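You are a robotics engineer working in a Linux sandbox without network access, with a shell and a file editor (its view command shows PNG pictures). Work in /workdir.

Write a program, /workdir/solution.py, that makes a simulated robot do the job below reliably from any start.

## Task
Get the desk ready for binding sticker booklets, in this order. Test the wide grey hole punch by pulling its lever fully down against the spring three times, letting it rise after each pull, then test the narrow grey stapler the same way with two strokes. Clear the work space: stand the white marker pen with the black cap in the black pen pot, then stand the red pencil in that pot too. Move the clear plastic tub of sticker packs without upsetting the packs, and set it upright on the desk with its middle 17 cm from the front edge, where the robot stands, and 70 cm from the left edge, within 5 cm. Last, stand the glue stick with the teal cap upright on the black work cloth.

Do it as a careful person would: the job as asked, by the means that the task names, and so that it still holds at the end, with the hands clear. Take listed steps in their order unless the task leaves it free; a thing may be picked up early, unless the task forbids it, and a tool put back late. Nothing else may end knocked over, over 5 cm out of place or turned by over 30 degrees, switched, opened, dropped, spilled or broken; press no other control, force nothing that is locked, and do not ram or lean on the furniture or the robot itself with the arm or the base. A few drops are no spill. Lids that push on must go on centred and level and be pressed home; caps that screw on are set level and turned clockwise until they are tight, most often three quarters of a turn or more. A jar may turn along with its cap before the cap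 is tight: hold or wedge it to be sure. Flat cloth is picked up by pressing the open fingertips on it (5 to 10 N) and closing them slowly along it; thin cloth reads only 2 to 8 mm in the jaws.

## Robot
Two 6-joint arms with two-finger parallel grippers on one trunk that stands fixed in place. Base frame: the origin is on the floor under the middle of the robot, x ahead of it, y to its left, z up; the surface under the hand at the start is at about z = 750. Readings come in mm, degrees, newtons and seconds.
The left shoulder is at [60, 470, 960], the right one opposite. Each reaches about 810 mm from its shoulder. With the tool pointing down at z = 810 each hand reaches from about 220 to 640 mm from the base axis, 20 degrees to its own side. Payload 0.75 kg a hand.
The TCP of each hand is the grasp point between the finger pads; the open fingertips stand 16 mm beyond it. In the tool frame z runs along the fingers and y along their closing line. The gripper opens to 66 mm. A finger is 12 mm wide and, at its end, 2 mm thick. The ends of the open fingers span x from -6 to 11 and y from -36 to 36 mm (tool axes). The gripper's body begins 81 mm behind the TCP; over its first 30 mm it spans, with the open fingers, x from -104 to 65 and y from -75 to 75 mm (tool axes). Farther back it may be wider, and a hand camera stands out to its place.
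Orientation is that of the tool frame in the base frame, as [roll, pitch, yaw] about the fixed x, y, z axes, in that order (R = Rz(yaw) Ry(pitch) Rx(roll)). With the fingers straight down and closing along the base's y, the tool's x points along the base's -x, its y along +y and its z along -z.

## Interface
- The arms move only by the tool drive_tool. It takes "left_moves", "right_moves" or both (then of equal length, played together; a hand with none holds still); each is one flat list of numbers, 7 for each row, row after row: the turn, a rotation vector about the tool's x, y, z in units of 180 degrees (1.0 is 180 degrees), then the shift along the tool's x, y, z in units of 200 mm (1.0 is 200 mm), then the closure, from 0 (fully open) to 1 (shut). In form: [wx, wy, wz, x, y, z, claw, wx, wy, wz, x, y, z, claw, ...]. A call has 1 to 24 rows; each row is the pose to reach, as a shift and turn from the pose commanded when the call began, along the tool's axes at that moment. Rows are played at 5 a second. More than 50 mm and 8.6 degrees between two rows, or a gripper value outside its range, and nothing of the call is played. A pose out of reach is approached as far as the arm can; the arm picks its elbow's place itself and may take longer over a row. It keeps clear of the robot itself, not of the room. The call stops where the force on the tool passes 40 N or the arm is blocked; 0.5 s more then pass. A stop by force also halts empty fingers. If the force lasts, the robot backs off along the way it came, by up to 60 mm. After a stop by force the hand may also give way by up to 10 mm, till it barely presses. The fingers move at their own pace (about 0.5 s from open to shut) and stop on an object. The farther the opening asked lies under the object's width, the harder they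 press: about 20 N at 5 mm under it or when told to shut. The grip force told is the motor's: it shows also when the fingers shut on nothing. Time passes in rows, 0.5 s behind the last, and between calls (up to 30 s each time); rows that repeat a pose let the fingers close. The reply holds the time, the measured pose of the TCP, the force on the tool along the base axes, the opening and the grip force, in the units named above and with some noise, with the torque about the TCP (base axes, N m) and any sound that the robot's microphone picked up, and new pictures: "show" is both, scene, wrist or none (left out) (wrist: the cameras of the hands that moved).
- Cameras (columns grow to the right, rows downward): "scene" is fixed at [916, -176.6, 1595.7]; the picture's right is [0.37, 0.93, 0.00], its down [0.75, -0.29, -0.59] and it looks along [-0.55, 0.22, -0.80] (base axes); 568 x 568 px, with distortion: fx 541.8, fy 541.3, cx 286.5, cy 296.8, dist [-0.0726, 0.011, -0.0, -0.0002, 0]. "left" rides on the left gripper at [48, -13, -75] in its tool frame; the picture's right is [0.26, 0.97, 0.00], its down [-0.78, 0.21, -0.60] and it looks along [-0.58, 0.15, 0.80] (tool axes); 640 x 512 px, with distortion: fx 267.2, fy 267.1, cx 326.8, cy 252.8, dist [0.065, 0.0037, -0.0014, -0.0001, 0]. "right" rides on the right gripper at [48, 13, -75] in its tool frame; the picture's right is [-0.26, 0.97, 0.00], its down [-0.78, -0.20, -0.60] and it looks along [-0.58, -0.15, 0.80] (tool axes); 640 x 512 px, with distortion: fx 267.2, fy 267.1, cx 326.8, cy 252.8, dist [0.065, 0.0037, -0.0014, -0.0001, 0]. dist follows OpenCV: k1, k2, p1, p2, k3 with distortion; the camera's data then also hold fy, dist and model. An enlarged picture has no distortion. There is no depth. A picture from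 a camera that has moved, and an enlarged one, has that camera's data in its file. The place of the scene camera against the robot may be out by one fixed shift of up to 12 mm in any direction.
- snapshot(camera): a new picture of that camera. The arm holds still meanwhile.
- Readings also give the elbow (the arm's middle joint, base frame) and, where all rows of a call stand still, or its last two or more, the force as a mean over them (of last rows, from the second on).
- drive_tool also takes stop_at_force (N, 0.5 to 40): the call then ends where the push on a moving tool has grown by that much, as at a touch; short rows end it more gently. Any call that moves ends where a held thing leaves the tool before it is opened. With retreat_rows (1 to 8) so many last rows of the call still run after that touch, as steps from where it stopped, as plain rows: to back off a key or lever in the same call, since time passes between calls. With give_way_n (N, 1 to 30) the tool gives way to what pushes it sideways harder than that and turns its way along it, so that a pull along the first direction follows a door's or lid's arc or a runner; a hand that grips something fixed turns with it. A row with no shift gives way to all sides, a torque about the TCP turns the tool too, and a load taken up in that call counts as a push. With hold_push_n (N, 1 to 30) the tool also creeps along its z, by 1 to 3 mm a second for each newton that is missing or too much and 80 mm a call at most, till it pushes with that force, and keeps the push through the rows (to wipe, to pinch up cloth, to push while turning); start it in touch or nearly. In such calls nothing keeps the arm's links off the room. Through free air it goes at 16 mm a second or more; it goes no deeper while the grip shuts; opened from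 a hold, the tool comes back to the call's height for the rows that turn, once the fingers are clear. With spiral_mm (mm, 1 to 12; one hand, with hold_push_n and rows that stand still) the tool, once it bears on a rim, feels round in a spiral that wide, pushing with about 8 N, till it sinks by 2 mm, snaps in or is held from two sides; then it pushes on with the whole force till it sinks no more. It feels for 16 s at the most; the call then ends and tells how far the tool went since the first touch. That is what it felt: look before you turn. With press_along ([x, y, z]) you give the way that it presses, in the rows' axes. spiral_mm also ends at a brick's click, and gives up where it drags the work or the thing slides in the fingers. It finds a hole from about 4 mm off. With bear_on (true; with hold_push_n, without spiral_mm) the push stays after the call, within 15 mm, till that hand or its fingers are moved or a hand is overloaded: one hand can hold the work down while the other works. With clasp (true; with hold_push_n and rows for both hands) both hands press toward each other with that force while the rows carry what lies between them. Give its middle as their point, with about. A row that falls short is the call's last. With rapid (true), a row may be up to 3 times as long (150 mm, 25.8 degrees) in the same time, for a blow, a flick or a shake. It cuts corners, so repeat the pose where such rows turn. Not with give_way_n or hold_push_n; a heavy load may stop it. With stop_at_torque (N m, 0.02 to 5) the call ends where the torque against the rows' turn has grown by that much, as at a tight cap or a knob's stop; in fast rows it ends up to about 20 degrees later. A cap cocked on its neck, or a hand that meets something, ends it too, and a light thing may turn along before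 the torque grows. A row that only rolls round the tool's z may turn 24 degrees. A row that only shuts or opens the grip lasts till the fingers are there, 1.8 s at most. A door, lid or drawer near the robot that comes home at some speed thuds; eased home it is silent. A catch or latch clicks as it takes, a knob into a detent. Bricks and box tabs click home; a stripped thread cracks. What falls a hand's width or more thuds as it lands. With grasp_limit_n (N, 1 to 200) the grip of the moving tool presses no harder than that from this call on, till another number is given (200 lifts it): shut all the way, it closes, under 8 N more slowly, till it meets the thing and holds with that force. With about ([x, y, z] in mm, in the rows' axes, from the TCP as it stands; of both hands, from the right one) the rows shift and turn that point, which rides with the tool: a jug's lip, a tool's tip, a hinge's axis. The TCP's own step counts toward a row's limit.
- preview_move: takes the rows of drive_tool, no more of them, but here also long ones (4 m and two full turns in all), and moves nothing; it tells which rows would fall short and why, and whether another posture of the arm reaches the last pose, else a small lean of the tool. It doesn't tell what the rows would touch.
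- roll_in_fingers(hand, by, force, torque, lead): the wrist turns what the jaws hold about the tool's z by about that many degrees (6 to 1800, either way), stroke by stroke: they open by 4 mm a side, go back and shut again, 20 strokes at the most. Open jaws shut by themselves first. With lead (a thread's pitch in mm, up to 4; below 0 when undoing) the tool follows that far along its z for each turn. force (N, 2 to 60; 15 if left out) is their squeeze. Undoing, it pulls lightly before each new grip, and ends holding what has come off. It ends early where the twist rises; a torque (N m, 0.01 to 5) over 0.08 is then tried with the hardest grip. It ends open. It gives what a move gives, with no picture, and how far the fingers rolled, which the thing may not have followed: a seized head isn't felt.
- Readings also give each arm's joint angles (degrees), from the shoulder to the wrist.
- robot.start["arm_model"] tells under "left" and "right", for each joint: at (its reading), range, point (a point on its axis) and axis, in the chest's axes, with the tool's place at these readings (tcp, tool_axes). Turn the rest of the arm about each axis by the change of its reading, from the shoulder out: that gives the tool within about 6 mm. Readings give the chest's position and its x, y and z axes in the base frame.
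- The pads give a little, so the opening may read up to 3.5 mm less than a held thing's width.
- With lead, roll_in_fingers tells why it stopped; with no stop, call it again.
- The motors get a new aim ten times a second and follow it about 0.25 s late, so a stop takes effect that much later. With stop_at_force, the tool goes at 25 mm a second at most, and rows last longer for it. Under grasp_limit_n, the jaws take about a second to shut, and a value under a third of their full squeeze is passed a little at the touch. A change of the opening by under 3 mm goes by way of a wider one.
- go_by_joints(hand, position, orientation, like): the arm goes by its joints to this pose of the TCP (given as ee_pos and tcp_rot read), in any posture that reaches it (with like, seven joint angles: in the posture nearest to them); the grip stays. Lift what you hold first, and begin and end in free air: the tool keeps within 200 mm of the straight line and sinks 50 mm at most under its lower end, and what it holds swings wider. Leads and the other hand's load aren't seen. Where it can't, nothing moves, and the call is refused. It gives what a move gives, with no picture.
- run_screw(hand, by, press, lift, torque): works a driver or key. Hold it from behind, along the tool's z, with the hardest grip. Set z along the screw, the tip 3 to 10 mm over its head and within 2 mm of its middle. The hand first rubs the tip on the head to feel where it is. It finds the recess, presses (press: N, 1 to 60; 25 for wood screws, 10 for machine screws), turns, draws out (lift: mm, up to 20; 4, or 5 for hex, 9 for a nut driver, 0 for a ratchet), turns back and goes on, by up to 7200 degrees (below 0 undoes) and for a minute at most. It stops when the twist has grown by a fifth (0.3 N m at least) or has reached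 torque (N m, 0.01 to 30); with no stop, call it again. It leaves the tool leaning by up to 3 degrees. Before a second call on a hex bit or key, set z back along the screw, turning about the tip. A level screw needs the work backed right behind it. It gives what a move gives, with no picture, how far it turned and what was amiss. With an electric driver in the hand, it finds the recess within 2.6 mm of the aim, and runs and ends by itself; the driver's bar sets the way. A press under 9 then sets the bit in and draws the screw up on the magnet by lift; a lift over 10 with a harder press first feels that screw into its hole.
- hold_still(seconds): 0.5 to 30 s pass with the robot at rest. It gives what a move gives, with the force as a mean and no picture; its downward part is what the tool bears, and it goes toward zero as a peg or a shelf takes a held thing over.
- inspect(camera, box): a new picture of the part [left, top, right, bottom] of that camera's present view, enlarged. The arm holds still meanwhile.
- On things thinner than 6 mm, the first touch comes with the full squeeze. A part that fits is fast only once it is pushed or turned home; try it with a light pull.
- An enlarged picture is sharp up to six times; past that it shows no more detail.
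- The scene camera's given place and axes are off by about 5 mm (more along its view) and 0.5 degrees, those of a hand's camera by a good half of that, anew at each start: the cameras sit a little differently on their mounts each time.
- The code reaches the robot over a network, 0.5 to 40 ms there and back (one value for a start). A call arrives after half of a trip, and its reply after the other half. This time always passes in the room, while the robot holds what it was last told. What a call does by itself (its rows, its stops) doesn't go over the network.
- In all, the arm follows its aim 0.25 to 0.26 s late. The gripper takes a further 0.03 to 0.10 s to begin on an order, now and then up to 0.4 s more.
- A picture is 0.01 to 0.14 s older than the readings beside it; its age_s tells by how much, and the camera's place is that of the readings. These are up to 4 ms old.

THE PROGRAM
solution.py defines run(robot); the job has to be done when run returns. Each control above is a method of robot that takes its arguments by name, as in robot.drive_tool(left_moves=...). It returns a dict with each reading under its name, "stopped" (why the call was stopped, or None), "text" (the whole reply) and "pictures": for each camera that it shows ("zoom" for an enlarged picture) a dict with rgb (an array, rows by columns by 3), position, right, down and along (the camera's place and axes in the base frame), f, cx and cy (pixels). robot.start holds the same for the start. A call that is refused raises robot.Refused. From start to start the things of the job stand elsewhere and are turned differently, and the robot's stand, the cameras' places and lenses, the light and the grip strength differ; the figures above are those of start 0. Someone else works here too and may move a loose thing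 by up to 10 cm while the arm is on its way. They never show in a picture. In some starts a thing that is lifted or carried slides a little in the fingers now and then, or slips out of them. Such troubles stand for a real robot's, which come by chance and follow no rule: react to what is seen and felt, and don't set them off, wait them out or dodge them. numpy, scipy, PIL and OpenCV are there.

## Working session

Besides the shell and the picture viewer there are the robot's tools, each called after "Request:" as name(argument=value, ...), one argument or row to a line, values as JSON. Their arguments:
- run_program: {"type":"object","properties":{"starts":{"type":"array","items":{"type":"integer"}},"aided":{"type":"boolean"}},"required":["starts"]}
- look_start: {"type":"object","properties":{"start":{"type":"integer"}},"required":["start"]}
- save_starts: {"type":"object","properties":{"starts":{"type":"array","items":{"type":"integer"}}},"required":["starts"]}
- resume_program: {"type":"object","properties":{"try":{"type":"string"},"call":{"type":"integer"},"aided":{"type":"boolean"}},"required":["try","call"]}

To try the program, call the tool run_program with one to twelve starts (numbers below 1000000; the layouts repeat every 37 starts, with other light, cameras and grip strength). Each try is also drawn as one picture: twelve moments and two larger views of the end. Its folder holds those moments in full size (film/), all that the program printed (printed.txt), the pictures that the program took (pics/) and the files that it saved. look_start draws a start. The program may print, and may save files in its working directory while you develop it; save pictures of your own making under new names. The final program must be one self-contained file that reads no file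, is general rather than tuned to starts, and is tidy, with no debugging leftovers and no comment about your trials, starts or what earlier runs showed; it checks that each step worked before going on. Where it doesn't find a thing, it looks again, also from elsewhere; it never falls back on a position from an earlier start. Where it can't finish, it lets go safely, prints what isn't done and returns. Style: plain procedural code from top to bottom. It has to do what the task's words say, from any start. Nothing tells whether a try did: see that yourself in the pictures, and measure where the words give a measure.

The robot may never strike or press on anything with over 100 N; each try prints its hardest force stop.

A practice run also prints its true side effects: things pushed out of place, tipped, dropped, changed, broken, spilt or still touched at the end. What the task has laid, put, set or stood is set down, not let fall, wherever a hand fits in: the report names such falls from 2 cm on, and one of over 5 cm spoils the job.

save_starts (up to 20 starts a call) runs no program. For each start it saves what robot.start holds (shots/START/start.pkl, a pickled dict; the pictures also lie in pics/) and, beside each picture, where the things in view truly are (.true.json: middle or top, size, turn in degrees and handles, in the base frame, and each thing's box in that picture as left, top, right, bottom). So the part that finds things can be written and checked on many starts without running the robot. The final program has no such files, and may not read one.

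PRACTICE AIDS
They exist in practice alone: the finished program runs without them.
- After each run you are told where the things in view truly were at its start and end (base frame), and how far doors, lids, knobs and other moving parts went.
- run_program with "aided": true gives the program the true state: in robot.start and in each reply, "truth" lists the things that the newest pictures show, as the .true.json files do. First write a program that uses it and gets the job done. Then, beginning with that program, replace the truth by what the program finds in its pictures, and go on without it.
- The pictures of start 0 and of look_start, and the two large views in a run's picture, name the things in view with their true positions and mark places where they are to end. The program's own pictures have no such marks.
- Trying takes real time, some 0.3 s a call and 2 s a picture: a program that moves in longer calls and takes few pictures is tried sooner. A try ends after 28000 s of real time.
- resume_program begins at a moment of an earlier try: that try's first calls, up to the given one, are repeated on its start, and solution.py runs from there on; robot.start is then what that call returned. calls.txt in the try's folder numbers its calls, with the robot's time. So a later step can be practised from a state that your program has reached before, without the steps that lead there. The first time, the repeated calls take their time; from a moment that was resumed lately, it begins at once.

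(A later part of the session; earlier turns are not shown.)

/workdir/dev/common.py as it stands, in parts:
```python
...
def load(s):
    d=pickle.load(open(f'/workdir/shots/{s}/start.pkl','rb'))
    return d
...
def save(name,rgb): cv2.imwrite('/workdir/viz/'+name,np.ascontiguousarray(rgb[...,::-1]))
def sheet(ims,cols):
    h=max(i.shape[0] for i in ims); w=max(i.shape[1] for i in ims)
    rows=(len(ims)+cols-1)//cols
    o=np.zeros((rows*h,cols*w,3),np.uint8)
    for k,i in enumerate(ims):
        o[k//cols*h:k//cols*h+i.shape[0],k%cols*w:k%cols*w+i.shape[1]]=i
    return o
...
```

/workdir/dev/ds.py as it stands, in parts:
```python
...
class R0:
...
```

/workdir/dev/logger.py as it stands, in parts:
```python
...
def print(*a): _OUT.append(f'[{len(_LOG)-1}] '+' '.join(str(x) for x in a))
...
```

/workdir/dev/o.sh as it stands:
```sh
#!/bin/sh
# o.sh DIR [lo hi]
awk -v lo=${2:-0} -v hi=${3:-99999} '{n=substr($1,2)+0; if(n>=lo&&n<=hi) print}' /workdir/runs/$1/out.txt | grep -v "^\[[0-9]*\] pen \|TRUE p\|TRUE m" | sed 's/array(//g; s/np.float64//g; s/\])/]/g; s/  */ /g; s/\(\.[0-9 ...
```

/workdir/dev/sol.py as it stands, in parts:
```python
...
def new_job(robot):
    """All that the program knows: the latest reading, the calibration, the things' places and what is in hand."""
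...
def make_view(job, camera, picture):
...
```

```bash
cd /workdir/dev; cat parts/80_tub* parts/85_glue* parts/90_run*; cat rp.py logger.py; ls ../runs | tail -40; free -m; df -h /workdir | tail -1
```

```text
# ----------------------------------------------------------------------------------------------------- tub

# The packs lean away from the front wall, which leaves room to pinch that wall from above.
TUB_WALL, TUB_RIM, WALL_THICKNESS = 73.0, 66.0, 3.0
TUB_SHAPE = np.c_[outline(89, 53.5, 15, 6, 40), np.full(40, 6)]
TUB_SAG, TUB_WEIGHT = 6.0, 6.5


def wall_grip(tub, along, depth, fingers, side):
    """The tool pose astride the tub's front wall, with the fingers pointing this way."""
    across = side * unit(tub[:3, 1] - (tub[:3, 1] @ fingers) * fingers)
    return frame(place(tub, [along, TUB_WALL, TUB_RIM - depth]), np.c_[np.cross(across, fingers), across, fingers])


def wall_room(job, hand, pose, opening):
    """How far the hand stays from the other things, and its body from the top of the tub."""
    room = min(room_at(job, hand, shifted(pose, rise * UP), opening, "tub") for rise in (0, 45))
    return min(room, over_desk(carry_balls(pose, HAND_BALLS)) - TUB_RIM)


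def pinch_pose(tub, lean, depth=34, side=1):
    return wall_grip(tub, 0, depth, unit(tub[:3, :3] @ np.tan(np.radians([lean, -TUB_SAG, -45]))), side)


def pinches(job, least_ease):
    """The grips by which the tub can be carried level, each as worth, hand and pose; the best comes first."""
    options = []
    for hand, lean, side, depth in product(SIDE, (0, -10, 10, -20, 20, -25, 25, -30, 30), (1, -1), (34, 28)):
        pose = pinch_pose(where(job, "tub"), lean, depth, side)
        if ease(hand, pose) > least_ease and (depth == 34 or abs(lean) == 30):
            room = wall_room(job, hand, pose, 26)
            if room > 4:
                options.append((min(room, 15) + min(ease(hand, pose), 20) - abs(lean) / 2, hand, pose))
    return sorted(options, key=lambda option: -option[0])


def stretch(tub):
    """How far a wrist has to go from its shoulder, at the least, to pinch the tub at this pose."""
    return min(np.linalg.norm(place(pinch_pose(tub, lean), [0, 0, -HAND_LENGTH]) - shoulder(hand))
               for hand in SIDE for lean in (-20, 0, 20))


def best_pull(job, hand, pose):
    """The worth and the shift of the best pull from a pose. It runs through the tub's middle, so as not to turn it."""
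    tub, options = where(job, "tub"), [(-999.0, np.zeros(3))]
    direction = unit((pose[:3, 3] - tub[:3, 3]) * [1, 1, 0])
    for length in range(45, 131, 17):
        way, drawn = length * direction, (length - 14) * direction
        gap = min(block_gaps(carry_balls(shifted(tub, part * drawn), TUB_SHAPE), blocks_but(job, "tub")).min()
                  for part in (0.4, 0.7, 1))
        room = min(wall_room(job, hand, shifted(pose, part * way), 36) for part in (0, 0.5, 1)) if gap > 4 else 0
        if room > 4 and stretch(shifted(tub, drawn)) < stretch(tub) - 10:
            options.append((min(room, 15) + min(gap, 25) - max(stretch(shifted(tub, drawn)), 490) / 2, way))
    return max(options, key=lambda option: option[0])


def pulls(job):
    """The poses, with open fingers astride the front wall, from which a leaning hand can draw the tub nearer."""
    tub, options = where(job, "tub"), []
    for hand, along, lean, side in product(SIDE, (-70, -50, -25, 0, 25, 50, 70), (25, 32, 39, 46, 53), (1, -1)):
        fingers = pointing(heading(tub[:3, 3] - shoulder(hand)), lean, 0)[:, 2]
        pose = shifted(wall_grip(tub, along, 19, fingers, side), 2 * tub[:3, 1])
        if reach_joints(hand, pose) is not None:
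            worth, way = best_pull(job, hand, pose)
            if way.any():
                options.append((worth + 2 * min(ease(hand, pose), 14) - lean / 4 - along ** 2 / 300, hand, pose))
    return sorted(options, key=lambda option: -option[0])


def first_of(options):
    if not options:
        raise RuntimeError("no hand gets at the tub")
    return options[0][1:]


def pull_nearer(job):
    hand, pose = approach(job, "tub", lambda job, name: first_of(pulls(job)), 70)
    way, back = best_pull(job, hand, pose)[1], -50 * pose[:3, 2]
    set_fingers(job, hand, 36)
    stopped = move(job, hand, shifted(pose, back), within=2.0)
    last_look(job, "tub", hand)
    if stopped or move(job, hand, pose, step=6.0, learn=False) or true_pose(job, hand)[2, 3] - pose[2, 3] > 8:
        raise RuntimeError("the fingers did not get over the tub's wall")
    move(job, hand, shifted(pose, way), step=7.0, learn=False)
    drawn = (true_pose(job, hand)[:3, 3] - pose[:3, 3]) * [1, 1, 0]
    drawn -= 14 * unit(drawn)
    TRACE("pulled", way, drawn, true_pose(job, hand)[2, 3] - pose[2, 3], job["reading"]["stopped"], job["reading"][hand + "_ft_force"])
    note(job, "tub", shifted(where(job, "tub"), drawn))
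    move(job, hand, shifted(pose, drawn), step=6.0, learn=False)
    move(job, hand, shifted(pose, drawn + back), step=10.0)


def plan_tub_way(job, hand, pose, height):
    """The tool poses that take the tub, raised by this much, between the things to its goal, or None.

    The cheapest way is sought on a grid of shifts and turns; nearness to a thing and a stretched arm cost extra.
    """
    tub, blocks = where(job, "tub"), blocks_but(job, "tub")
    middle, to_goal = tub[:3, 3], (job["tub_goal"] - tub[:3, 3])[:2]
    xs, ys = (10.0 * np.arange(min(far // 10, 0) - 8, max(far // 10, 0) + 9) for far in to_goal)
    turns, shifts = np.arange(-120, 121, 6), level_grid(xs, ys, 0)
    balls = np.r_[carry_balls(tub, TUB_SHAPE), carry_balls(pose, np.r_[finger_balls(10)[2::2], HAND_BALLS])]

    def turned(turn):
        return frame(middle, turn_z(turn)) @ frame(-middle)

    def gaps_at(turn, offsets):
        moved = carry_balls(turned(turn), balls) + np.pad(offsets.reshape(-1, 1, 3), ((0, 0), (0, 0), (0, 1)))
        return block_gaps(moved.reshape(-1, 4), blocks).reshape(*offsets.shape[:-1], -1).min(-1)

    def crowding(gaps):
        return (np.maximum(28 - gaps, 0) / 3) ** 2 + 1e3 * (gaps < -2)

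    gaps = np.stack([gaps_at(turn, shifts + height * UP) for turn in turns], -1)
    wrists = np.array([place(turned(turn) @ pose, [0, 0, -HAND_LENGTH]) for turn in turns])
    arms, joints = np.moveaxis(shifts[:, :, None] + wrists - shoulder(hand), -1, 0), solve_joints(hand, pose)
    reach, wound = np.linalg.norm(arms, axis=0), joints[5] - joints[0] + SIDE[hand] * (heading(arms) - turns)
    extra = crowding(gaps) + np.maximum(np.abs(reach - 360) - 165, 0) ** 2 / 10 + 1e3 * (np.abs(wound) > 155)
    off = np.linalg.norm(shifts[..., :2] - to_goal, axis=-1)
    ends, near = np.full(gaps.shape, 1e9), off < 30
    ends[near] = off[near, None] ** 2 / 2 + 8 * crowding(np.stack([gaps_at(turn, shifts[near]) for turn in turns], -1))
    steps = 10 * np.linalg.norm(np.indices((3, 3, 3)) - 1, axis=0)
    cost = ends
    for _ in range(110):
        cost = np.minimum(cost, grey_erosion(cost, structure=-steps, mode="nearest") + extra)
    nodes = [(int(np.abs(xs).argmin()), int(np.abs(ys).argmin()), len(turns) // 2)]
    padded = np.pad(cost, 1, constant_values=1e9)
    while cost[nodes[-1]] < ends[nodes[-1]]:
        around = padded[tuple(slice(k, k + 3) for k in nodes[-1])] + steps
        around[1, 1, 1] = np.inf
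        nodes.append(tuple(np.add(nodes[-1], np.unravel_index(around.argmin(), around.shape)) - 1))
    stations = np.array([[xs[i], ys[j], turns[k]] for i, j, k in nodes[:1] * 2 + nodes + nodes[-1:] * 2])
    nudges = level_grid(np.arange(-6, 7, 2), np.arange(-6, 7, 2), height).reshape(-1, 3)
    for _ in range(3):
        stations, tightest = uniform_filter1d(stations, 3, axis=0, mode="nearest"), []
        for station in stations[3:]:
            near = np.array([gaps_at(station[2] + turn, nudges + [*station[:2], 0]) for turn in (-2, 0, 2)])
            worth = np.minimum(near, 14) - 0.2 * np.linalg.norm(nudges[:, :2], axis=1) - [[0.6], [0], [0.6]]
            k, i = np.unravel_index(worth.argmax(), worth.shape)
            station += [*nudges[i, :2], 2 * k - 2]
            tightest.append(near[k, i])
    TRACE("way", hand, height, len(nodes), round(cost[nodes[0]]), "gap", round(min(gaps[node] for node in nodes)), np.round(tightest).astype(int), "end", off[nodes[-1][:2]], turns[nodes[-1][2]], "reach", round(max(reach[node] for node in nodes)))
    if min(tightest) < 0 or ends[nodes[-1]] > 2e3:
        return None
    return [shifted(turned(turn) @ pose, [x, y, height]) for x, y, turn in stations]


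def plan_carry(job):
    """A pinch, a height and a way for the tub: just over the desk if it fits through there, else over the stapler."""
    for height in (16, 95):
        for _, hand, pose in pinches(job, 4)[:4]:
            way = plan_tub_way(job, hand, pose, height)
            if way is not None and straight_way(hand, way) is not None:
                return hand, pose, height, way
    raise RuntimeError("there is no way for the tub")


def carry_tub(job):
    approach(job, "tub", lambda job, name: first_of(pinches(job, 4)), 80)
    hand, pose, height, way = plan_carry(job)
    park(job, OTHER[hand])
    travel(job, hand, shifted(pose, 80 * UP))
    take(job, "tub", hand, pose, WALL_THICKNESS, 22, TUB_SHAPE, clear=58)
    job[hand]["weight"] = TUB_WEIGHT
    check_grip(job, move(job, hand, way[0], step=4.0, learn=False))
    TRACE("lifted", true_pose(job, hand)[:3, 3] - way[0][:3, 3], job["reading"][hand + "_ft_force"]); TRUE(job, "sticker tub")
    for part in np.array_split(np.array(way), len(way) // 14 + 1):
        joints = straight_way(hand, [true_pose(job, hand), *part])
        check_grip(job, joints is None or follow(job, hand, joints, learn=False))
        job["tub_front"] = held_pose(job)[:3, 1]
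        TRACE("carry", true_pose(job, hand)[:3, 3] - part[-1][:3, 3], held_pose(job)[:3, 3], heading(held_pose(job)[:2, 0]), opening_of(job, hand)); TRUE(job, "sticker tub")
    set_down(job, shifted(way[-1], -height * UP))


def tub_at_goal(job):
    """Look whether the tub stands upright at its goal, with room to spare for the error of the measure."""
    park(job, *SIDE)
    look(job, "scene")
    view = zoom(job, "scene", where(job, "tub")[:3, 3], 240)
    if view is None or not spot(job, "tub", [view]):
        find_again(job, "tub")
    TRACE("off", where(job, "tub")[:3, 3] - job["tub_goal"]); TRUE(job, "sticker tub")
    return np.linalg.norm((where(job, "tub")[:3, 3] - job["tub_goal"])[:2]) < 33


def move_tub(job):
    if tub_at_goal(job):
        return
    for least_ease in (13, 8, 4):
        if not pinches(job, least_ease) and pulls(job):
            pull_nearer(job)
    carry_tub(job)
    if not tub_at_goal(job):
        raise RuntimeError("the tub does not stand at its goal")


# ---------------------------------------------------------------------------------------------- glue stick

CLOTH_XS, CLOTH_YS = np.arange(200, 850, 5.0), np.arange(-800, 801, 5.0)
CLOTH_TOP = 3.5  # the stick is let go at the top of the cloth's folds, so as not to press or drag it


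def cloth_margins(views):
    """How far each spot of the desk lies inside the largest black patch, which is the bare part of the cloth."""
    dark = gather(views, "dark", level_grid(CLOTH_XS, CLOTH_YS, DESK + 2))[0]
    black = cv2.morphologyEx(np.uint8(dark > 0.5), cv2.MORPH_CLOSE, np.ones((3, 3)))
    margins = 5 * cv2.distanceTransform(np.pad(black, 1), cv2.DIST_L2, 5)[1:-1, 1:-1]
    patches = cv2.connectedComponents(np.uint8(margins > 10))[1]
    return margins * (patches == patches.flat[margins.argmax()])


def find_cloth(job):
    park(job, *SIDE)
    margins = cloth_margins([look(job, "scene")])
    if margins.max() < 45:
        margins = cloth_margins(look_round(job, 15))
    if margins.max() < 45:
        raise RuntimeError("the work cloth was not found")
    return margins


def cloth_spot(job, hand, margins):
    """A spot well inside the cloth, clear of the things and within easy reach."""
    spots, margins = level_grid(CLOTH_XS, CLOTH_YS, DESK).reshape(-1, 3), margins.ravel()
    gaps = block_gaps(np.pad(spots, ((0, 0), (0, 1))), blocks_but(job, "glue stick"))
    reach = np.linalg.norm((spots - shoulder(hand))[:, :2], axis=1)
    cost = reach / 20 + np.maximum(reach - 510, 0) / 2 + 1e3 * (margins < 25)
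    return spots[np.argmax(np.minimum(np.minimum(margins, gaps - 20), 60) - cost)]


def plan_top_grip(job, name, hand):
    """The hand's pose round the cap of the standing glue stick."""
    cap, options = place(where(job, name), [KINDS[name]["length"] / 2 - 22, 0, 0]), []
    for lean in (0, 15, 30):
        for roll in range(-180, 180, 15):
            pose = frame(cap, pointing(heading(cap - shoulder(hand)), lean, 0) @ turn_z(roll))
            room = min(room_at(job, hand, shifted(pose, rise * UP), 50, name) for rise in (0, 60))
            cost = lean / 3 + lean * abs(np.sin(np.radians(roll))) + abs(roll) / 40
            options.append((min(room, 25) + min(ease(hand, pose), 20) / 2 - cost, room, pose))
    _, room, pose = max(options, key=lambda option: option[0])
    if room < 0:
        raise RuntimeError(f"no hand gets at the {name}")
    return hand, pose


def take_glue(job, hand, foot):
    """Take the glue stick by its cap, whether it stands or has fallen over."""
    name = "glue stick"

    def plan(job, name):
        if not stands(where(job, name)):
            raise RuntimeError(f"the {name} has fallen over")
        return plan_top_grip(job, name, hand)

    if stands(where(job, name)):
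        _, pose = approach(job, name, plan, 75)
        take(job, name, hand, pose, 2 * KINDS[name]["radius"], 50, rod_shape(name), clear=50)
        job["grip"]["held"][1, 3], job["held_end"][name] = 0, 1
        lift(job, 25)
    else:
        take_by_end(job, name, hand, foot + 20 * UP)


def plan_standing(job, foot):
    """The azimuth of the fingers at which the held glue stick is best stood on this spot."""
    hand, now, options = job["grip"]["hand"], true_pose(job, job["grip"]["hand"]), []
    for azimuth in range(-180, 180, 10):
        pose = upright_over(job, foot, azimuth)
        room = min(room_at(job, hand, shifted(pose, rise * UP), 50) for rise in (0, 40))
        turn = np.linalg.norm(difference(now, pose)[0])
        options.append((min(room, 25) + min(ease(hand, pose), 20) - turn / 20, room, azimuth))
    _, room, azimuth = max(options)
    if room < 0:
        raise RuntimeError("the hand cannot get over the cloth")
    return azimuth


def glue_on_cloth(job, hand):
    """Whether the glue stick stands upright with the cloth all round it. The hand looks from above to make sure."""
    name = "glue stick"

    def in_place():
        x, y = where(job, name)[:2, 3]
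        margin = job["cloth"][np.abs(CLOTH_XS - x).argmin(), np.abs(CLOTH_YS - y).argmin()]
        return stands(where(job, name)) and margin > 20

    if in_place():
        open_fingers(job, hand)
        travel(job, hand, tool_at(hand, above(hand, plan_top_grip(job, name, hand)[1], 90)))
        if not spot(job, name, close_views(job, hand, where(job, name)[:3, 3], 190)):
            find_again(job, name)
    TRUE(job, name)
    return in_place()


def stand_glue(job):
    if "cloth" not in job:
        job["cloth"] = find_cloth(job)
    hand = nearest_hand(job, "glue stick")
    if glue_on_cloth(job, hand):
        return
    foot = cloth_spot(job, hand, job["cloth"])
    take_glue(job, hand, foot)
    azimuth = plan_standing(job, foot)
    carry(job, upright_over(job, foot + 20 * UP, azimuth), within=2.0)
    set_down(job, upright_over(job, foot + CLOTH_TOP * UP, azimuth))
    if not glue_on_cloth(job, hand):
        raise RuntimeError("the glue stick does not stand on the cloth")


# ------------------------------------------------------------------------------------------------- the job

STEPS = [("finding the things", survey, ()),
         ("testing the hole punch", test_lever, ("hole punch", 3)),
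         ("testing the stapler", test_lever, ("stapler", 2)),
         ("standing the marker in the pen pot", stand_in_pot, ("marker",)),
         ("standing the pencil in the pen pot", stand_in_pot, ("pencil",)),
         ("moving the tub", move_tub, ()),
         ("standing the glue stick on the cloth", stand_glue, ())]
ATTEMPTS = 6


def attempt(job, step, *arguments):
    """Carry out a step. True if it worked; otherwise say what went wrong."""
    try:
        step(job, *arguments)
        return True
    except Exception as trouble:
        print(f"Trouble: {trouble}.")
        TRACE(*([] if isinstance(trouble, RuntimeError) else ["CRASH", __import__("traceback").format_exc()]))
        return False


def run(robot):
    job = new_job(robot)
    for number, (_, step, arguments) in enumerate(STEPS):
        for _ in range(ATTEMPTS):
            if attempt(job, let_go) and attempt(job, refresh) and attempt(job, step, *arguments):
                break
        else:
            attempt(job, let_go)
            print("Not done: " + ", ".join(text for text, _, _ in STEPS[number:]) + ".")
            return
    attempt(job, let_go)
    print("All done.")
from ds import *
def replay(d):
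    L=runlog(d); job=new_job(R0(L[0])); set_errors(job,L[0]['errors']); V={}
    for e in L:
        if 'left_ee_pos' in e: job['reading']=e; last=e
        e['reading']=last
    return L,job
def view_at(L,job,n):
    e=L[n]; job['reading']=e['reading']; (c,p),=e['pictures'].items()
    return make_view(job,e['kw']['camera'],p)
def true_of(L,n,name): return [t for t in L[n].get('truth',[]) if t['name']==name]


import pickle as _pickle, time as _time, traceback as _tb
_LOG=[]; _JOB={}
class _Robot:
    def __init__(s,r):
        s.r=r; s.start=r.start; s.Refused=r.Refused; s.note('start',{},r.start)
    def note(s,name,kw,r):
        d={k:v for k,v in r.items() if k!='pictures'}; d['pictures']={c:{k:v for k,v in p.items() if k!='rgb'} for c,p in r.get('pictures',{}).items()}
        d['call']=name; d['kw']=kw; d['n']=len(_LOG); d['stack']=[f.name for f in _tb.extract_stack()[:-2]][-7:]
        if 'job' in _JOB:
            j=_JOB['job']; d['aim']={h:j[h]['aim'].copy() for h in SIDE}
        _LOG.append(d)
    def __getattr__(s,name):
        def f(**kw):
            r=getattr(s.r,name)(**kw); s.note(name,kw,r); return r
        return f
_print=print; _OUT=[]
def print(*a): _OUT.append(f'[{len(_LOG)-1}] '+' '.join(str(x) for x in a))
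TRACE=print
def TRUE(job,*names):
    T=[e for e in _LOG if 'truth' in e]
    for t in (T[-1]['truth'] if T else []):
        if t['name'] in(names or ('marker pen','pencil')): print('   TRUE',t['name'],t.get('centre',t.get('top')),'yaw',t.get('yaw',''),'tilt',t.get('tilt',''),t.get('foot_top_z',''))
np.set_printoptions(precision=1,suppress=True,linewidth=200)
_new_job=new_job
def new_job(robot):
    _JOB['job']=_new_job(robot); return _JOB['job']
_run=run
def run(robot):
    try: _run(_Robot(robot))
    except Exception: print(_tb.format_exc()); _print('CRASH')
    finally:
        j=_JOB['job']; _LOG[0]['errors']=np.concatenate([j['scene_error']]+[j[h][k] for h in SIDE for k in('offsets','mount_error','base_error')])
        _pickle.dump(_LOG,open('log.pkl','wb')); open('out.txt','w').write('\n'.join(_OUT)+'\n')
011_start31
011_start5
011_start6
011_start9
012_start26
013_start0
014_start0
014_start25
014_start26
014_start32
014_start34
014_start4
015_start34
016_start34
017_start10
017_start12
017_start13
017_start25
017_start26
017_start3
017_start7
017_start8
018_start11
018_start15
018_start16
018_start17
018_start18
018_start19
018_start20
018_start21
019_start23
019_start24
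019_start26
019_start27
019_start28
019_start29
019_start30
019_start33
019_start35
019_start36
               total        used        free      shared  buff/cache   available
Mem:            3987         377        3360          13         491        3609
Swap:              0           0           0
/dev/vda        252G  5.0G   77G   7% /
```

```bash
cd /workdir/dev; cat ds.py | head -40; cat pics.py; ./o.sh 019_start28 60 130 | cut -c1-200
```

```text
from common import *
import time,sys,os
exec(open('/workdir/dev/sol.py').read())
np.set_printoptions(precision=1,suppress=True,linewidth=200)
TRUE=TRACE=lambda *a:None
STARTS=[1,2,5,6,11,18,28,31,32,33]
class R0:
    def __init__(s,e): s.start=e
def all_views(d,errors=None):
    L=runlog(d); job=new_job(R0(L[0]))
    set_errors(job,L[0]['errors'] if errors is None else errors)
    V=[];T={}
    for e in L:
        if 'left_ee_pos' in e: job['reading']=e
        for t in e.get('truth',[]):
            k=t['name']+('' if t.get('tilt',0)<20 else ' up%d'%round(t['foot_top_z'][1]))+(' m' if t['name']=='pen pot' and 'centre' in t else '')
            T.setdefault(k,t)
        for c,p in e['pictures'].items():
            v=make_view(job,c if c!='zoom' else e['kw']['camera'],p); v['zoom']=c=='zoom'; v['n']=e['n']; V.append(v)
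    return job,V,T,L
def errs(job): return np.concatenate([job['scene_error']]+[job[h][k] for h in SIDE for k in('offsets','mount_error','base_error')])
def dataset(s,fresh=False):
    f=f'/workdir/dev/cal_{s}.npy'; d=f'006_start{s}'
    have=os.path.exists(f) and not fresh
    job,V,T,L=all_views(d,np.load(f) if have else np.zeros(36))
    V=[v for v in V if v['n']>0]
    scene=V[0]; views=[v for v in V if v['camera']!='scene']; zooms=[v for v in V if v['zoom']]
    if not have:
        t=time.time(); ok=calibrate(job,scene,views); np.save(f,errs(job)); print(s,ok,'%.0fs'%(time.time()-t),errs(job)[:6],errs(job)[6:21],errs(job)[21:])
        return dataset(s)
    return job,scene,views,zooms,T
if __name__=='__main__':
    for s in map(int,sys.argv[1:]): dataset(s,True)
from common import *
import sys
d=sys.argv[1]; L=runlog(d); sc=float(sys.argv[2]); cols=int(sys.argv[3]); want=[]
for a in sys.argv[4:]:
    lo,_,hi=a.partition('-'); want+=range(int(lo),int(hi or lo)+1)
ims=[]
for e in L:
    if e['n'] in want:
        for c,p in e['pictures'].items():
            im=cv2.resize(p['rgb'],None,fx=sc,fy=sc,interpolation=cv2.INTER_AREA); cv2.putText(im,str(e['n']),(3,14),0,.5,(255,255,0),1); ims.append(im)
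save('a.png',sheet(ims,cols))
[60] press 19.44 18.4 [ -4. 0. -19.4] [3.4, 5.3, 18.4] None
[61] press 19.83 26.7 [ -3.8 -0. -19.8] [3.5, 4.3, 26.7] None
[67] press 19.85 15.3 [ -5.3 -0.2 -19.9] [-5.0, -0.2, 15.3] None
[68] press 19.95 21.2 [ -5.3 -0.3 -20. ] [-6.7, -0.1, 21.2] None
[69] press 20.04 25.9 [ -5.2 -0.3 -20. ] [-3.2, 0.2, 25.9] None
[80] fit ['stapler'] [ 363.3 -139.2 750. ] -87 [0.82, 0.83, 0.8, 0.82]
[83] fit ['stapler'] [ 361.3 -132.2 750. ] 91 [0.88, 0.84, 0.86, 0.84]
[86] fit ['stapler'] [ 361.9 -131.4 750. ] 92 [0.83, 0.81, 0.67, 0.83]
[89] fit ['stapler'] [ 361.2 -138.8 750. ] -88 [0.77, 0.75, 0.65, 0.75]
[89] last look stapler ([ 0. , 0. , 179.6], [-7.4, 1. , 0. ])
[89] Trouble: the stapler has been moved.
[89] 
[96] fit ['stapler'] [ 360.6 -130.9 750. ] 91 [0.88, 0.8, 0.87, 0.81]
[100] fit ['stapler'] [ 361.7 -131.7 750. ] 91 [0.83, 0.81, 0.82, 0.83]
[103] fit ['stapler'] [ 361.7 -136.4 750. ] -88 [0.76, 0.75, 0.77, 0.76]
[103] last look stapler ([ -0. , -0. , -178.2], [-4.7, 0.1, 0. ])
[103] Trouble: the stapler has been moved.
[103] 
[110] fit ['stapler'] [ 360.4 -130.9 750. ] 91 [0.88, 0.87, 0.81, 0.8]
[114] fit ['stapler'] [ 361.4 -131.6 750. ] 90 [0.83, 0.8, 0.81, 0.83]
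[117] fit ['stapler'] [ 361.3 -139. 750. ] -88 [0.79, 0.77, 0.52, 0.77]
[117] last look stapler ([ -0. , -0. , -177.7], [-7.4, 0. , 0. ])
[117] Trouble: the stapler has been moved.
[117] 
[124] fit ['stapler'] [ 360.5 -130.6 750. ] 91 [0.87, 0.81, 0.87, 0.8]
[128] fit ['stapler'] [ 362.4 -138.9 750. ] -89 [0.82, 0.81, 0.83, 0.83]
```

Request:
save_starts(
  starts=[40,41,42,43,44,45,46,47,48,49,50,51,52,53,54,55,56,57,58,59],
)

```text
shots/40: start.pkl, pics/000_scene.true.json, pics/000_right.true.json, pics/000_left.true.json
shots/41: start.pkl, pics/000_scene.true.json, pics/000_right.true.json, pics/000_left.true.json
shots/42: start.pkl, pics/000_scene.true.json, pics/000_right.true.json, pics/000_left.true.json
shots/43: start.pkl, pics/000_scene.true.json, pics/000_right.true.json, pics/000_left.true.json
shots/44: start.pkl, pics/000_scene.true.json, pics/000_right.true.json, pics/000_left.true.json
shots/45: start.pkl, pics/000_scene.true.json, pics/000_right.true.json, pics/000_left.true.json
shots/46: start.pkl, pics/000_scene.true.json, pics/000_right.true.json, pics/000_left.true.json
shots/47: start.pkl, pics/000_scene.true.json, pics/000_right.true.json, pics/000_left.true.json
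shots/48: start.pkl, pics/000_scene.true.json, pics/000_right.true.json, pics/000_left.true.json
shots/49: start.pkl, pics/000_scene.true.json, pics/000_right.true.json, pics/000_left.true.json
shots/50: start.pkl, pics/000_scene.true.json, pics/000_right.true.json, pics/000_left.true.json
shots/51: start.pkl, pics/000_scene.true.json, pics/000_right.true.json, pics/000_left.true.json
shots/52: start.pkl, pics/000_scene.true.json, pics/000_right.true.json, pics/000_left.true.json
shots/53: start.pkl, pics/000_scene.true.json, pics/000_right.true.json, pics/000_left.true.json
shots/54: start.pkl, pics/000_scene.true.json, pics/000_right.true.json, pics/000_left.true.json
shots/55: start.pkl, pics/000_scene.true.json, pics/000_right.true.json, pics/000_left.true.json
shots/56: start.pkl, pics/000_scene.true.json, pics/000_right.true.json, pics/000_left.true.json
shots/57: start.pkl, pics/000_scene.true.json, pics/000_right.true.json, pics/000_left.true.json
shots/58: start.pkl, pics/000_scene.true.json, pics/000_right.true.json, pics/000_left.true.json
shots/59: start.pkl, pics/000_scene.true.json, pics/000_right.true.json, pics/000_left.true.json
```

```bash
cd /workdir/dev; cat common.py; python3 pics.py 019_start28 0.8 3 79 80 82 83 88 89
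```

```text
import pickle, json, numpy as np, cv2
def load(s):
    d=pickle.load(open(f'/workdir/shots/{s}/start.pkl','rb'))
    return d
def truth(s):
    out=[]
    seen=set()
    for c in ['scene','left','right']:
        try: t=json.load(open(f'/workdir/shots/{s}/pics/000_{c}.true.json'))['things']
        except Exception: continue
        for x in t:
            key=(x['name'],tuple(x.get('centre',x.get('top'))))
            if key not in seen:
                seen.add(key); out.append(x)
    return out
def save(name,rgb): cv2.imwrite('/workdir/viz/'+name,np.ascontiguousarray(rgb[...,::-1]))
def sheet(ims,cols):
    h=max(i.shape[0] for i in ims); w=max(i.shape[1] for i in ims)
    rows=(len(ims)+cols-1)//cols
    o=np.zeros((rows*h,cols*w,3),np.uint8)
    for k,i in enumerate(ims):
        o[k//cols*h:k//cols*h+i.shape[0],k%cols*w:k%cols*w+i.shape[1]]=i
    return o
import glob,os
def runlog(d):
    L=pickle.load(open(f'/workdir/runs/{d}/log.pkl','rb'))
    files={c:sorted(glob.glob(f'/workdir/runs/{d}/pics/*_{c}.png'),key=lambda f:int(os.path.basename(f).split('_')[0])) for c in('left','right','scene','zoom')}
    for e in L:
        for c,p in e['pictures'].items():
            p['file']=files[c].pop(0); p['rgb']=np.ascontiguousarray(cv2.imread(p['file'])[...,::-1])
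    return L
```

View /workdir/dev/viz/a.png

```text
The path /workdir/dev/viz/a.png does not exist. Please provide a valid path.
```

View /workdir/viz/a.png

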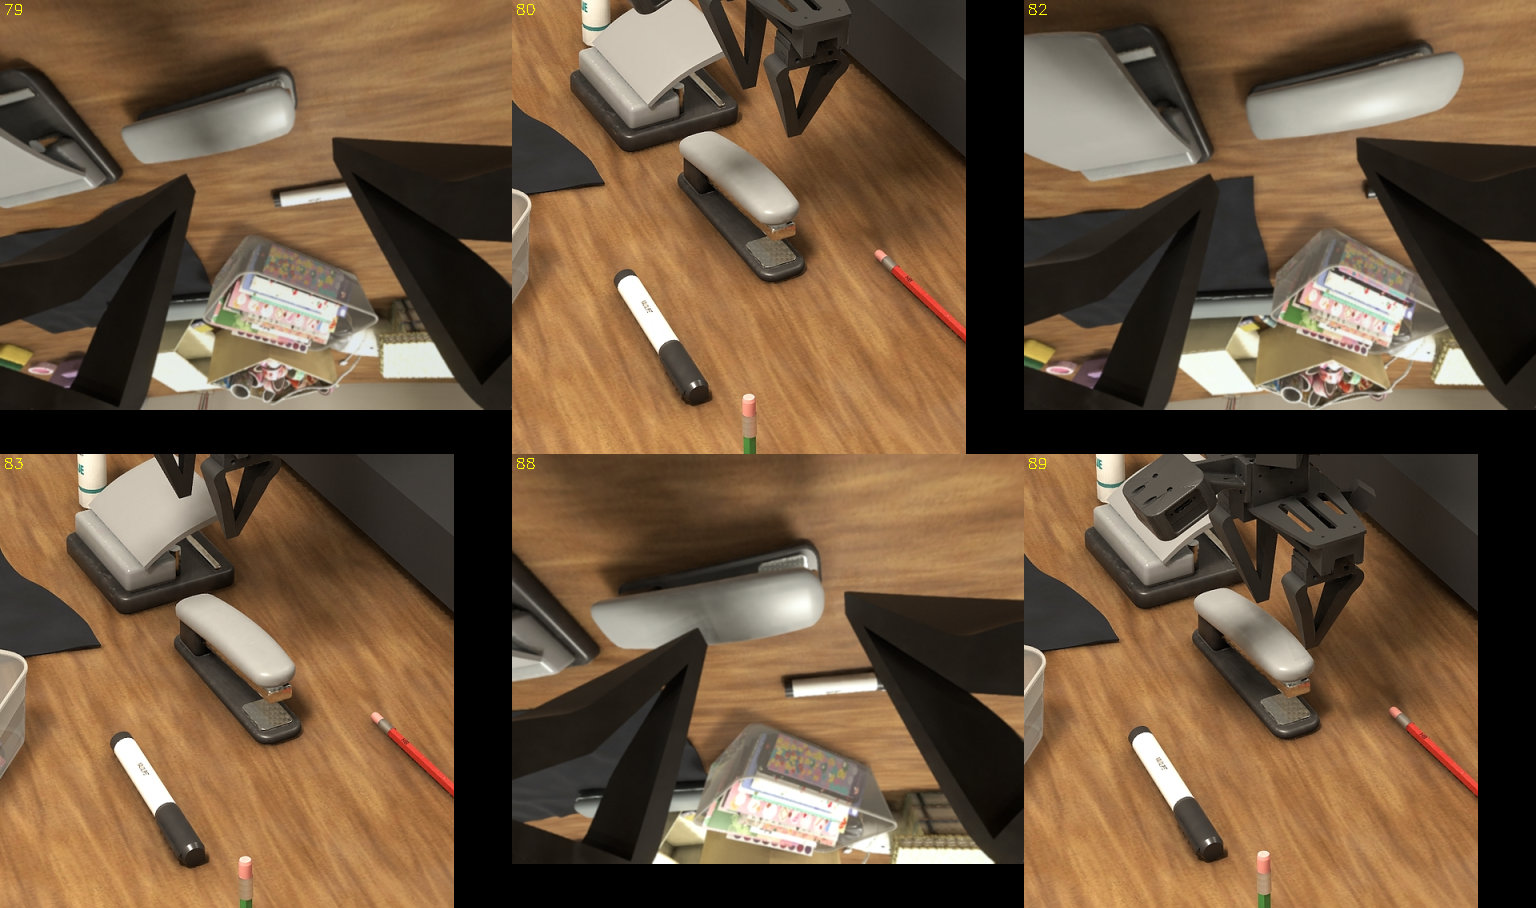

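Request:
save_starts(
  starts=[60,61,62,63,64,65,66,67,68,69,70,71,72,73,74,75,76,77,78,79],
)

```text
shots/60: start.pkl, pics/000_scene.true.json, pics/000_right.true.json, pics/000_left.true.json
shots/61: start.pkl, pics/000_scene.true.json, pics/000_right.true.json, pics/000_left.true.json
shots/62: start.pkl, pics/000_scene.true.json, pics/000_right.true.json, pics/000_left.true.json
shots/63: start.pkl, pics/000_scene.true.json, pics/000_right.true.json, pics/000_left.true.json
shots/64: start.pkl, pics/000_scene.true.json, pics/000_right.true.json, pics/000_left.true.json
shots/65: start.pkl, pics/000_scene.true.json, pics/000_right.true.json, pics/000_left.true.json
shots/66: start.pkl, pics/000_scene.true.json, pics/000_right.true.json, pics/000_left.true.json
shots/67: start.pkl, pics/000_scene.true.json, pics/000_right.true.json, pics/000_left.true.json
shots/68: start.pkl, pics/000_scene.true.json, pics/000_right.true.json, pics/000_left.true.json
shots/69: start.pkl, pics/000_scene.true.json, pics/000_right.true.json, pics/000_left.true.json
shots/70: start.pkl, pics/000_scene.true.json, pics/000_right.true.json, pics/000_left.true.json
shots/71: start.pkl, pics/000_scene.true.json, pics/000_right.true.json, pics/000_left.true.json
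shots/72: start.pkl, pics/000_scene.true.json, pics/000_right.true.json, pics/000_left.true.json
shots/73: start.pkl, pics/000_scene.true.json, pics/000_right.true.json, pics/000_left.true.json
shots/74: start.pkl, pics/000_scene.true.json, pics/000_right.true.json, pics/000_left.true.json
shots/75: start.pkl, pics/000_scene.true.json, pics/000_right.true.json, pics/000_left.true.json
shots/76: start.pkl, pics/000_scene.true.json, pics/000_right.true.json, pics/000_left.true.json
shots/77: start.pkl, pics/000_scene.true.json, pics/000_right.true.json, pics/000_left.true.json
shots/78: start.pkl, pics/000_scene.true.json, pics/000_right.true.json, pics/000_left.true.json
shots/79: start.pkl, pics/000_scene.true.json, pics/000_right.true.json, pics/000_left.true.json
```

Request:
save_starts(
  starts=[80,81,82,83,84,85,86,87,88,89,90,91,92,93,94,95,96,97,98,99],
)

```text
shots/80: start.pkl, pics/000_scene.true.json, pics/000_right.true.json, pics/000_left.true.json
shots/81: start.pkl, pics/000_scene.true.json, pics/000_right.true.json, pics/000_left.true.json
shots/82: start.pkl, pics/000_scene.true.json, pics/000_right.true.json, pics/000_left.true.json
shots/83: start.pkl, pics/000_scene.true.json, pics/000_right.true.json, pics/000_left.true.json
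shots/84: start.pkl, pics/000_scene.true.json, pics/000_right.true.json, pics/000_left.true.json
shots/85: start.pkl, pics/000_scene.true.json, pics/000_right.true.json, pics/000_left.true.json
shots/86: start.pkl, pics/000_scene.true.json, pics/000_right.true.json, pics/000_left.true.json
shots/87: start.pkl, pics/000_scene.true.json, pics/000_right.true.json, pics/000_left.true.json
shots/88: start.pkl, pics/000_scene.true.json, pics/000_right.true.json, pics/000_left.true.json
shots/89: start.pkl, pics/000_scene.true.json, pics/000_right.true.json, pics/000_left.true.json
shots/90: start.pkl, pics/000_scene.true.json, pics/000_right.true.json, pics/000_left.true.json
shots/91: start.pkl, pics/000_scene.true.json, pics/000_right.true.json, pics/000_left.true.json
shots/92: start.pkl, pics/000_scene.true.json, pics/000_right.true.json, pics/000_left.true.json
shots/93: start.pkl, pics/000_scene.true.json, pics/000_right.true.json, pics/000_left.true.json
shots/94: start.pkl, pics/000_scene.true.json, pics/000_right.true.json, pics/000_left.true.json
shots/95: start.pkl, pics/000_scene.true.json, pics/000_right.true.json, pics/000_left.true.json
shots/96: start.pkl, pics/000_scene.true.json, pics/000_right.true.json, pics/000_left.true.json
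shots/97: start.pkl, pics/000_scene.true.json, pics/000_right.true.json, pics/000_left.true.json
shots/98: start.pkl, pics/000_scene.true.json, pics/000_right.true.json, pics/000_left.true.json
shots/99: start.pkl, pics/000_scene.true.json, pics/000_right.true.json, pics/000_left.true.json
```

```bash
cd /workdir/dev; cat > t40.py <<'E'
from ds import *
rows=[]
for s in sorted(map(int,os.listdir('/workdir/shots'))):
    d=load(s); job=new_job(R0(d)); r=[s]
    for c in('scene','left','right'):
        v=make_view(job,c,d['pictures'][c]); w=job['wood'][c]; m=v['colours']['wood']>0.7
        r+=[*w,(v['rgb'][...,0][m]>250).mean()]
    rows.append(r)
rows=np.array(rows); np.set_printoptions(precision=2)
print(len(rows))
for q in(0,5,25,50,75,95,100): print(q,np.percentile(rows[:,1:],q,axis=0))
for k in(3,7,11): o=rows[np.argsort(rows[:,k])]; print(k,[(int(r[0]),round(r[k],2)) for r in np.r_[o[:4],o[-6:]]])
for k in(1,2): o=rows[np.argsort(rows[:,k])]; print(k,[(int(r[0]),round(r[k],2)) for r in np.r_[o[:4],o[-4:]]])
E
python3 t40.py
```

```text
100
0 [0.23 0.29 4.17 0.   0.22 0.26 4.3  0.   0.14 0.23 3.48 0.  ]
5 [0.25 0.32 4.32 0.   0.24 0.3  4.5  0.   0.23 0.3  4.37 0.  ]
25 [0.29 0.36 4.42 0.   0.27 0.34 4.61 0.   0.28 0.35 4.46 0.  ]
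50 [0.31 0.38 4.5  0.   0.3  0.36 4.67 0.   0.3  0.37 4.54 0.  ]
75 [0.32 0.4  4.57 0.   0.31 0.38 4.76 0.   0.32 0.4  4.61 0.  ]
95 [0.35 0.44 4.71 0.   0.34 0.41 4.85 0.   0.35 0.42 4.7  0.  ]
100 [0.41 0.46 4.95 0.   0.38 0.45 5.07 0.03 0.4  0.46 4.77 0.01]
3 [(17, np.float64(4.17)), (99, np.float64(4.25)), (32, np.float64(4.27)), (55, np.float64(4.3)), (83, np.float64(4.71)), (25, np.float64(4.75)), (96, np.float64(4.78)), (30, np.float64(4.89)), (0, np.float64(4.9)), (54, np.float64(4.95))]
7 [(7, np.float64(4.3)), (8, np.float64(4.43)), (89, np.float64(4.45)), (1, np.float64(4.47)), (28, np.float64(4.85)), (90, np.float64(4.86)), (73, np.float64(4.86)), (67, np.float64(4.9)), (15, np.float64(4.93)), (56, np.float64(5.07))]
11 [(40, np.float64(3.48)), (92, np.float64(4.28)), (85, np.float64(4.29)), (98, np.float64(4.32)), (37, np.float64(4.7)), (62, np.float64(4.7)), (0, np.float64(4.71)), (30, np.float64(4.71)), (2, np.float64(4.72)), (3, np.float64(4.77))]
1 [(25, np.float64(0.23)), (32, np.float64(0.24)), (11, np.float64(0.25)), (22, np.float64(0.25)), (44, np.float64(0.36)), (7, np.float64(0.37)), (37, np.float64(0.39)), (20, np.float64(0.41))]
2 [(14, np.float64(0.29)), (41, np.float64(0.31)), (68, np.float64(0.31)), (25, np.float64(0.32)), (38, np.float64(0.45)), (85, np.float64(0.45)), (7, np.float64(0.45)), (28, np.float64(0.46))]
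```

```bash
cd /workdir/dev; python3 - <<'E'
from common import *
ims=[]
for s,c in[(54,'scene'),(30,'scene'),(17,'scene'),(99,'scene'),(40,'right'),(56,'left'),(40,'scene'),(40,'left')]:
    im=cv2.resize(np.asarray(load(s)['pictures'][c]['rgb']),None,fx=.62,fy=.62,interpolation=cv2.INTER_AREA); cv2.putText(im,f'{s} {c}',(3,14),0,.5,(255,255,0),1); ims.append(im)
save('a.png',sheet(ims,4))
E
```

```text
(no output)
```

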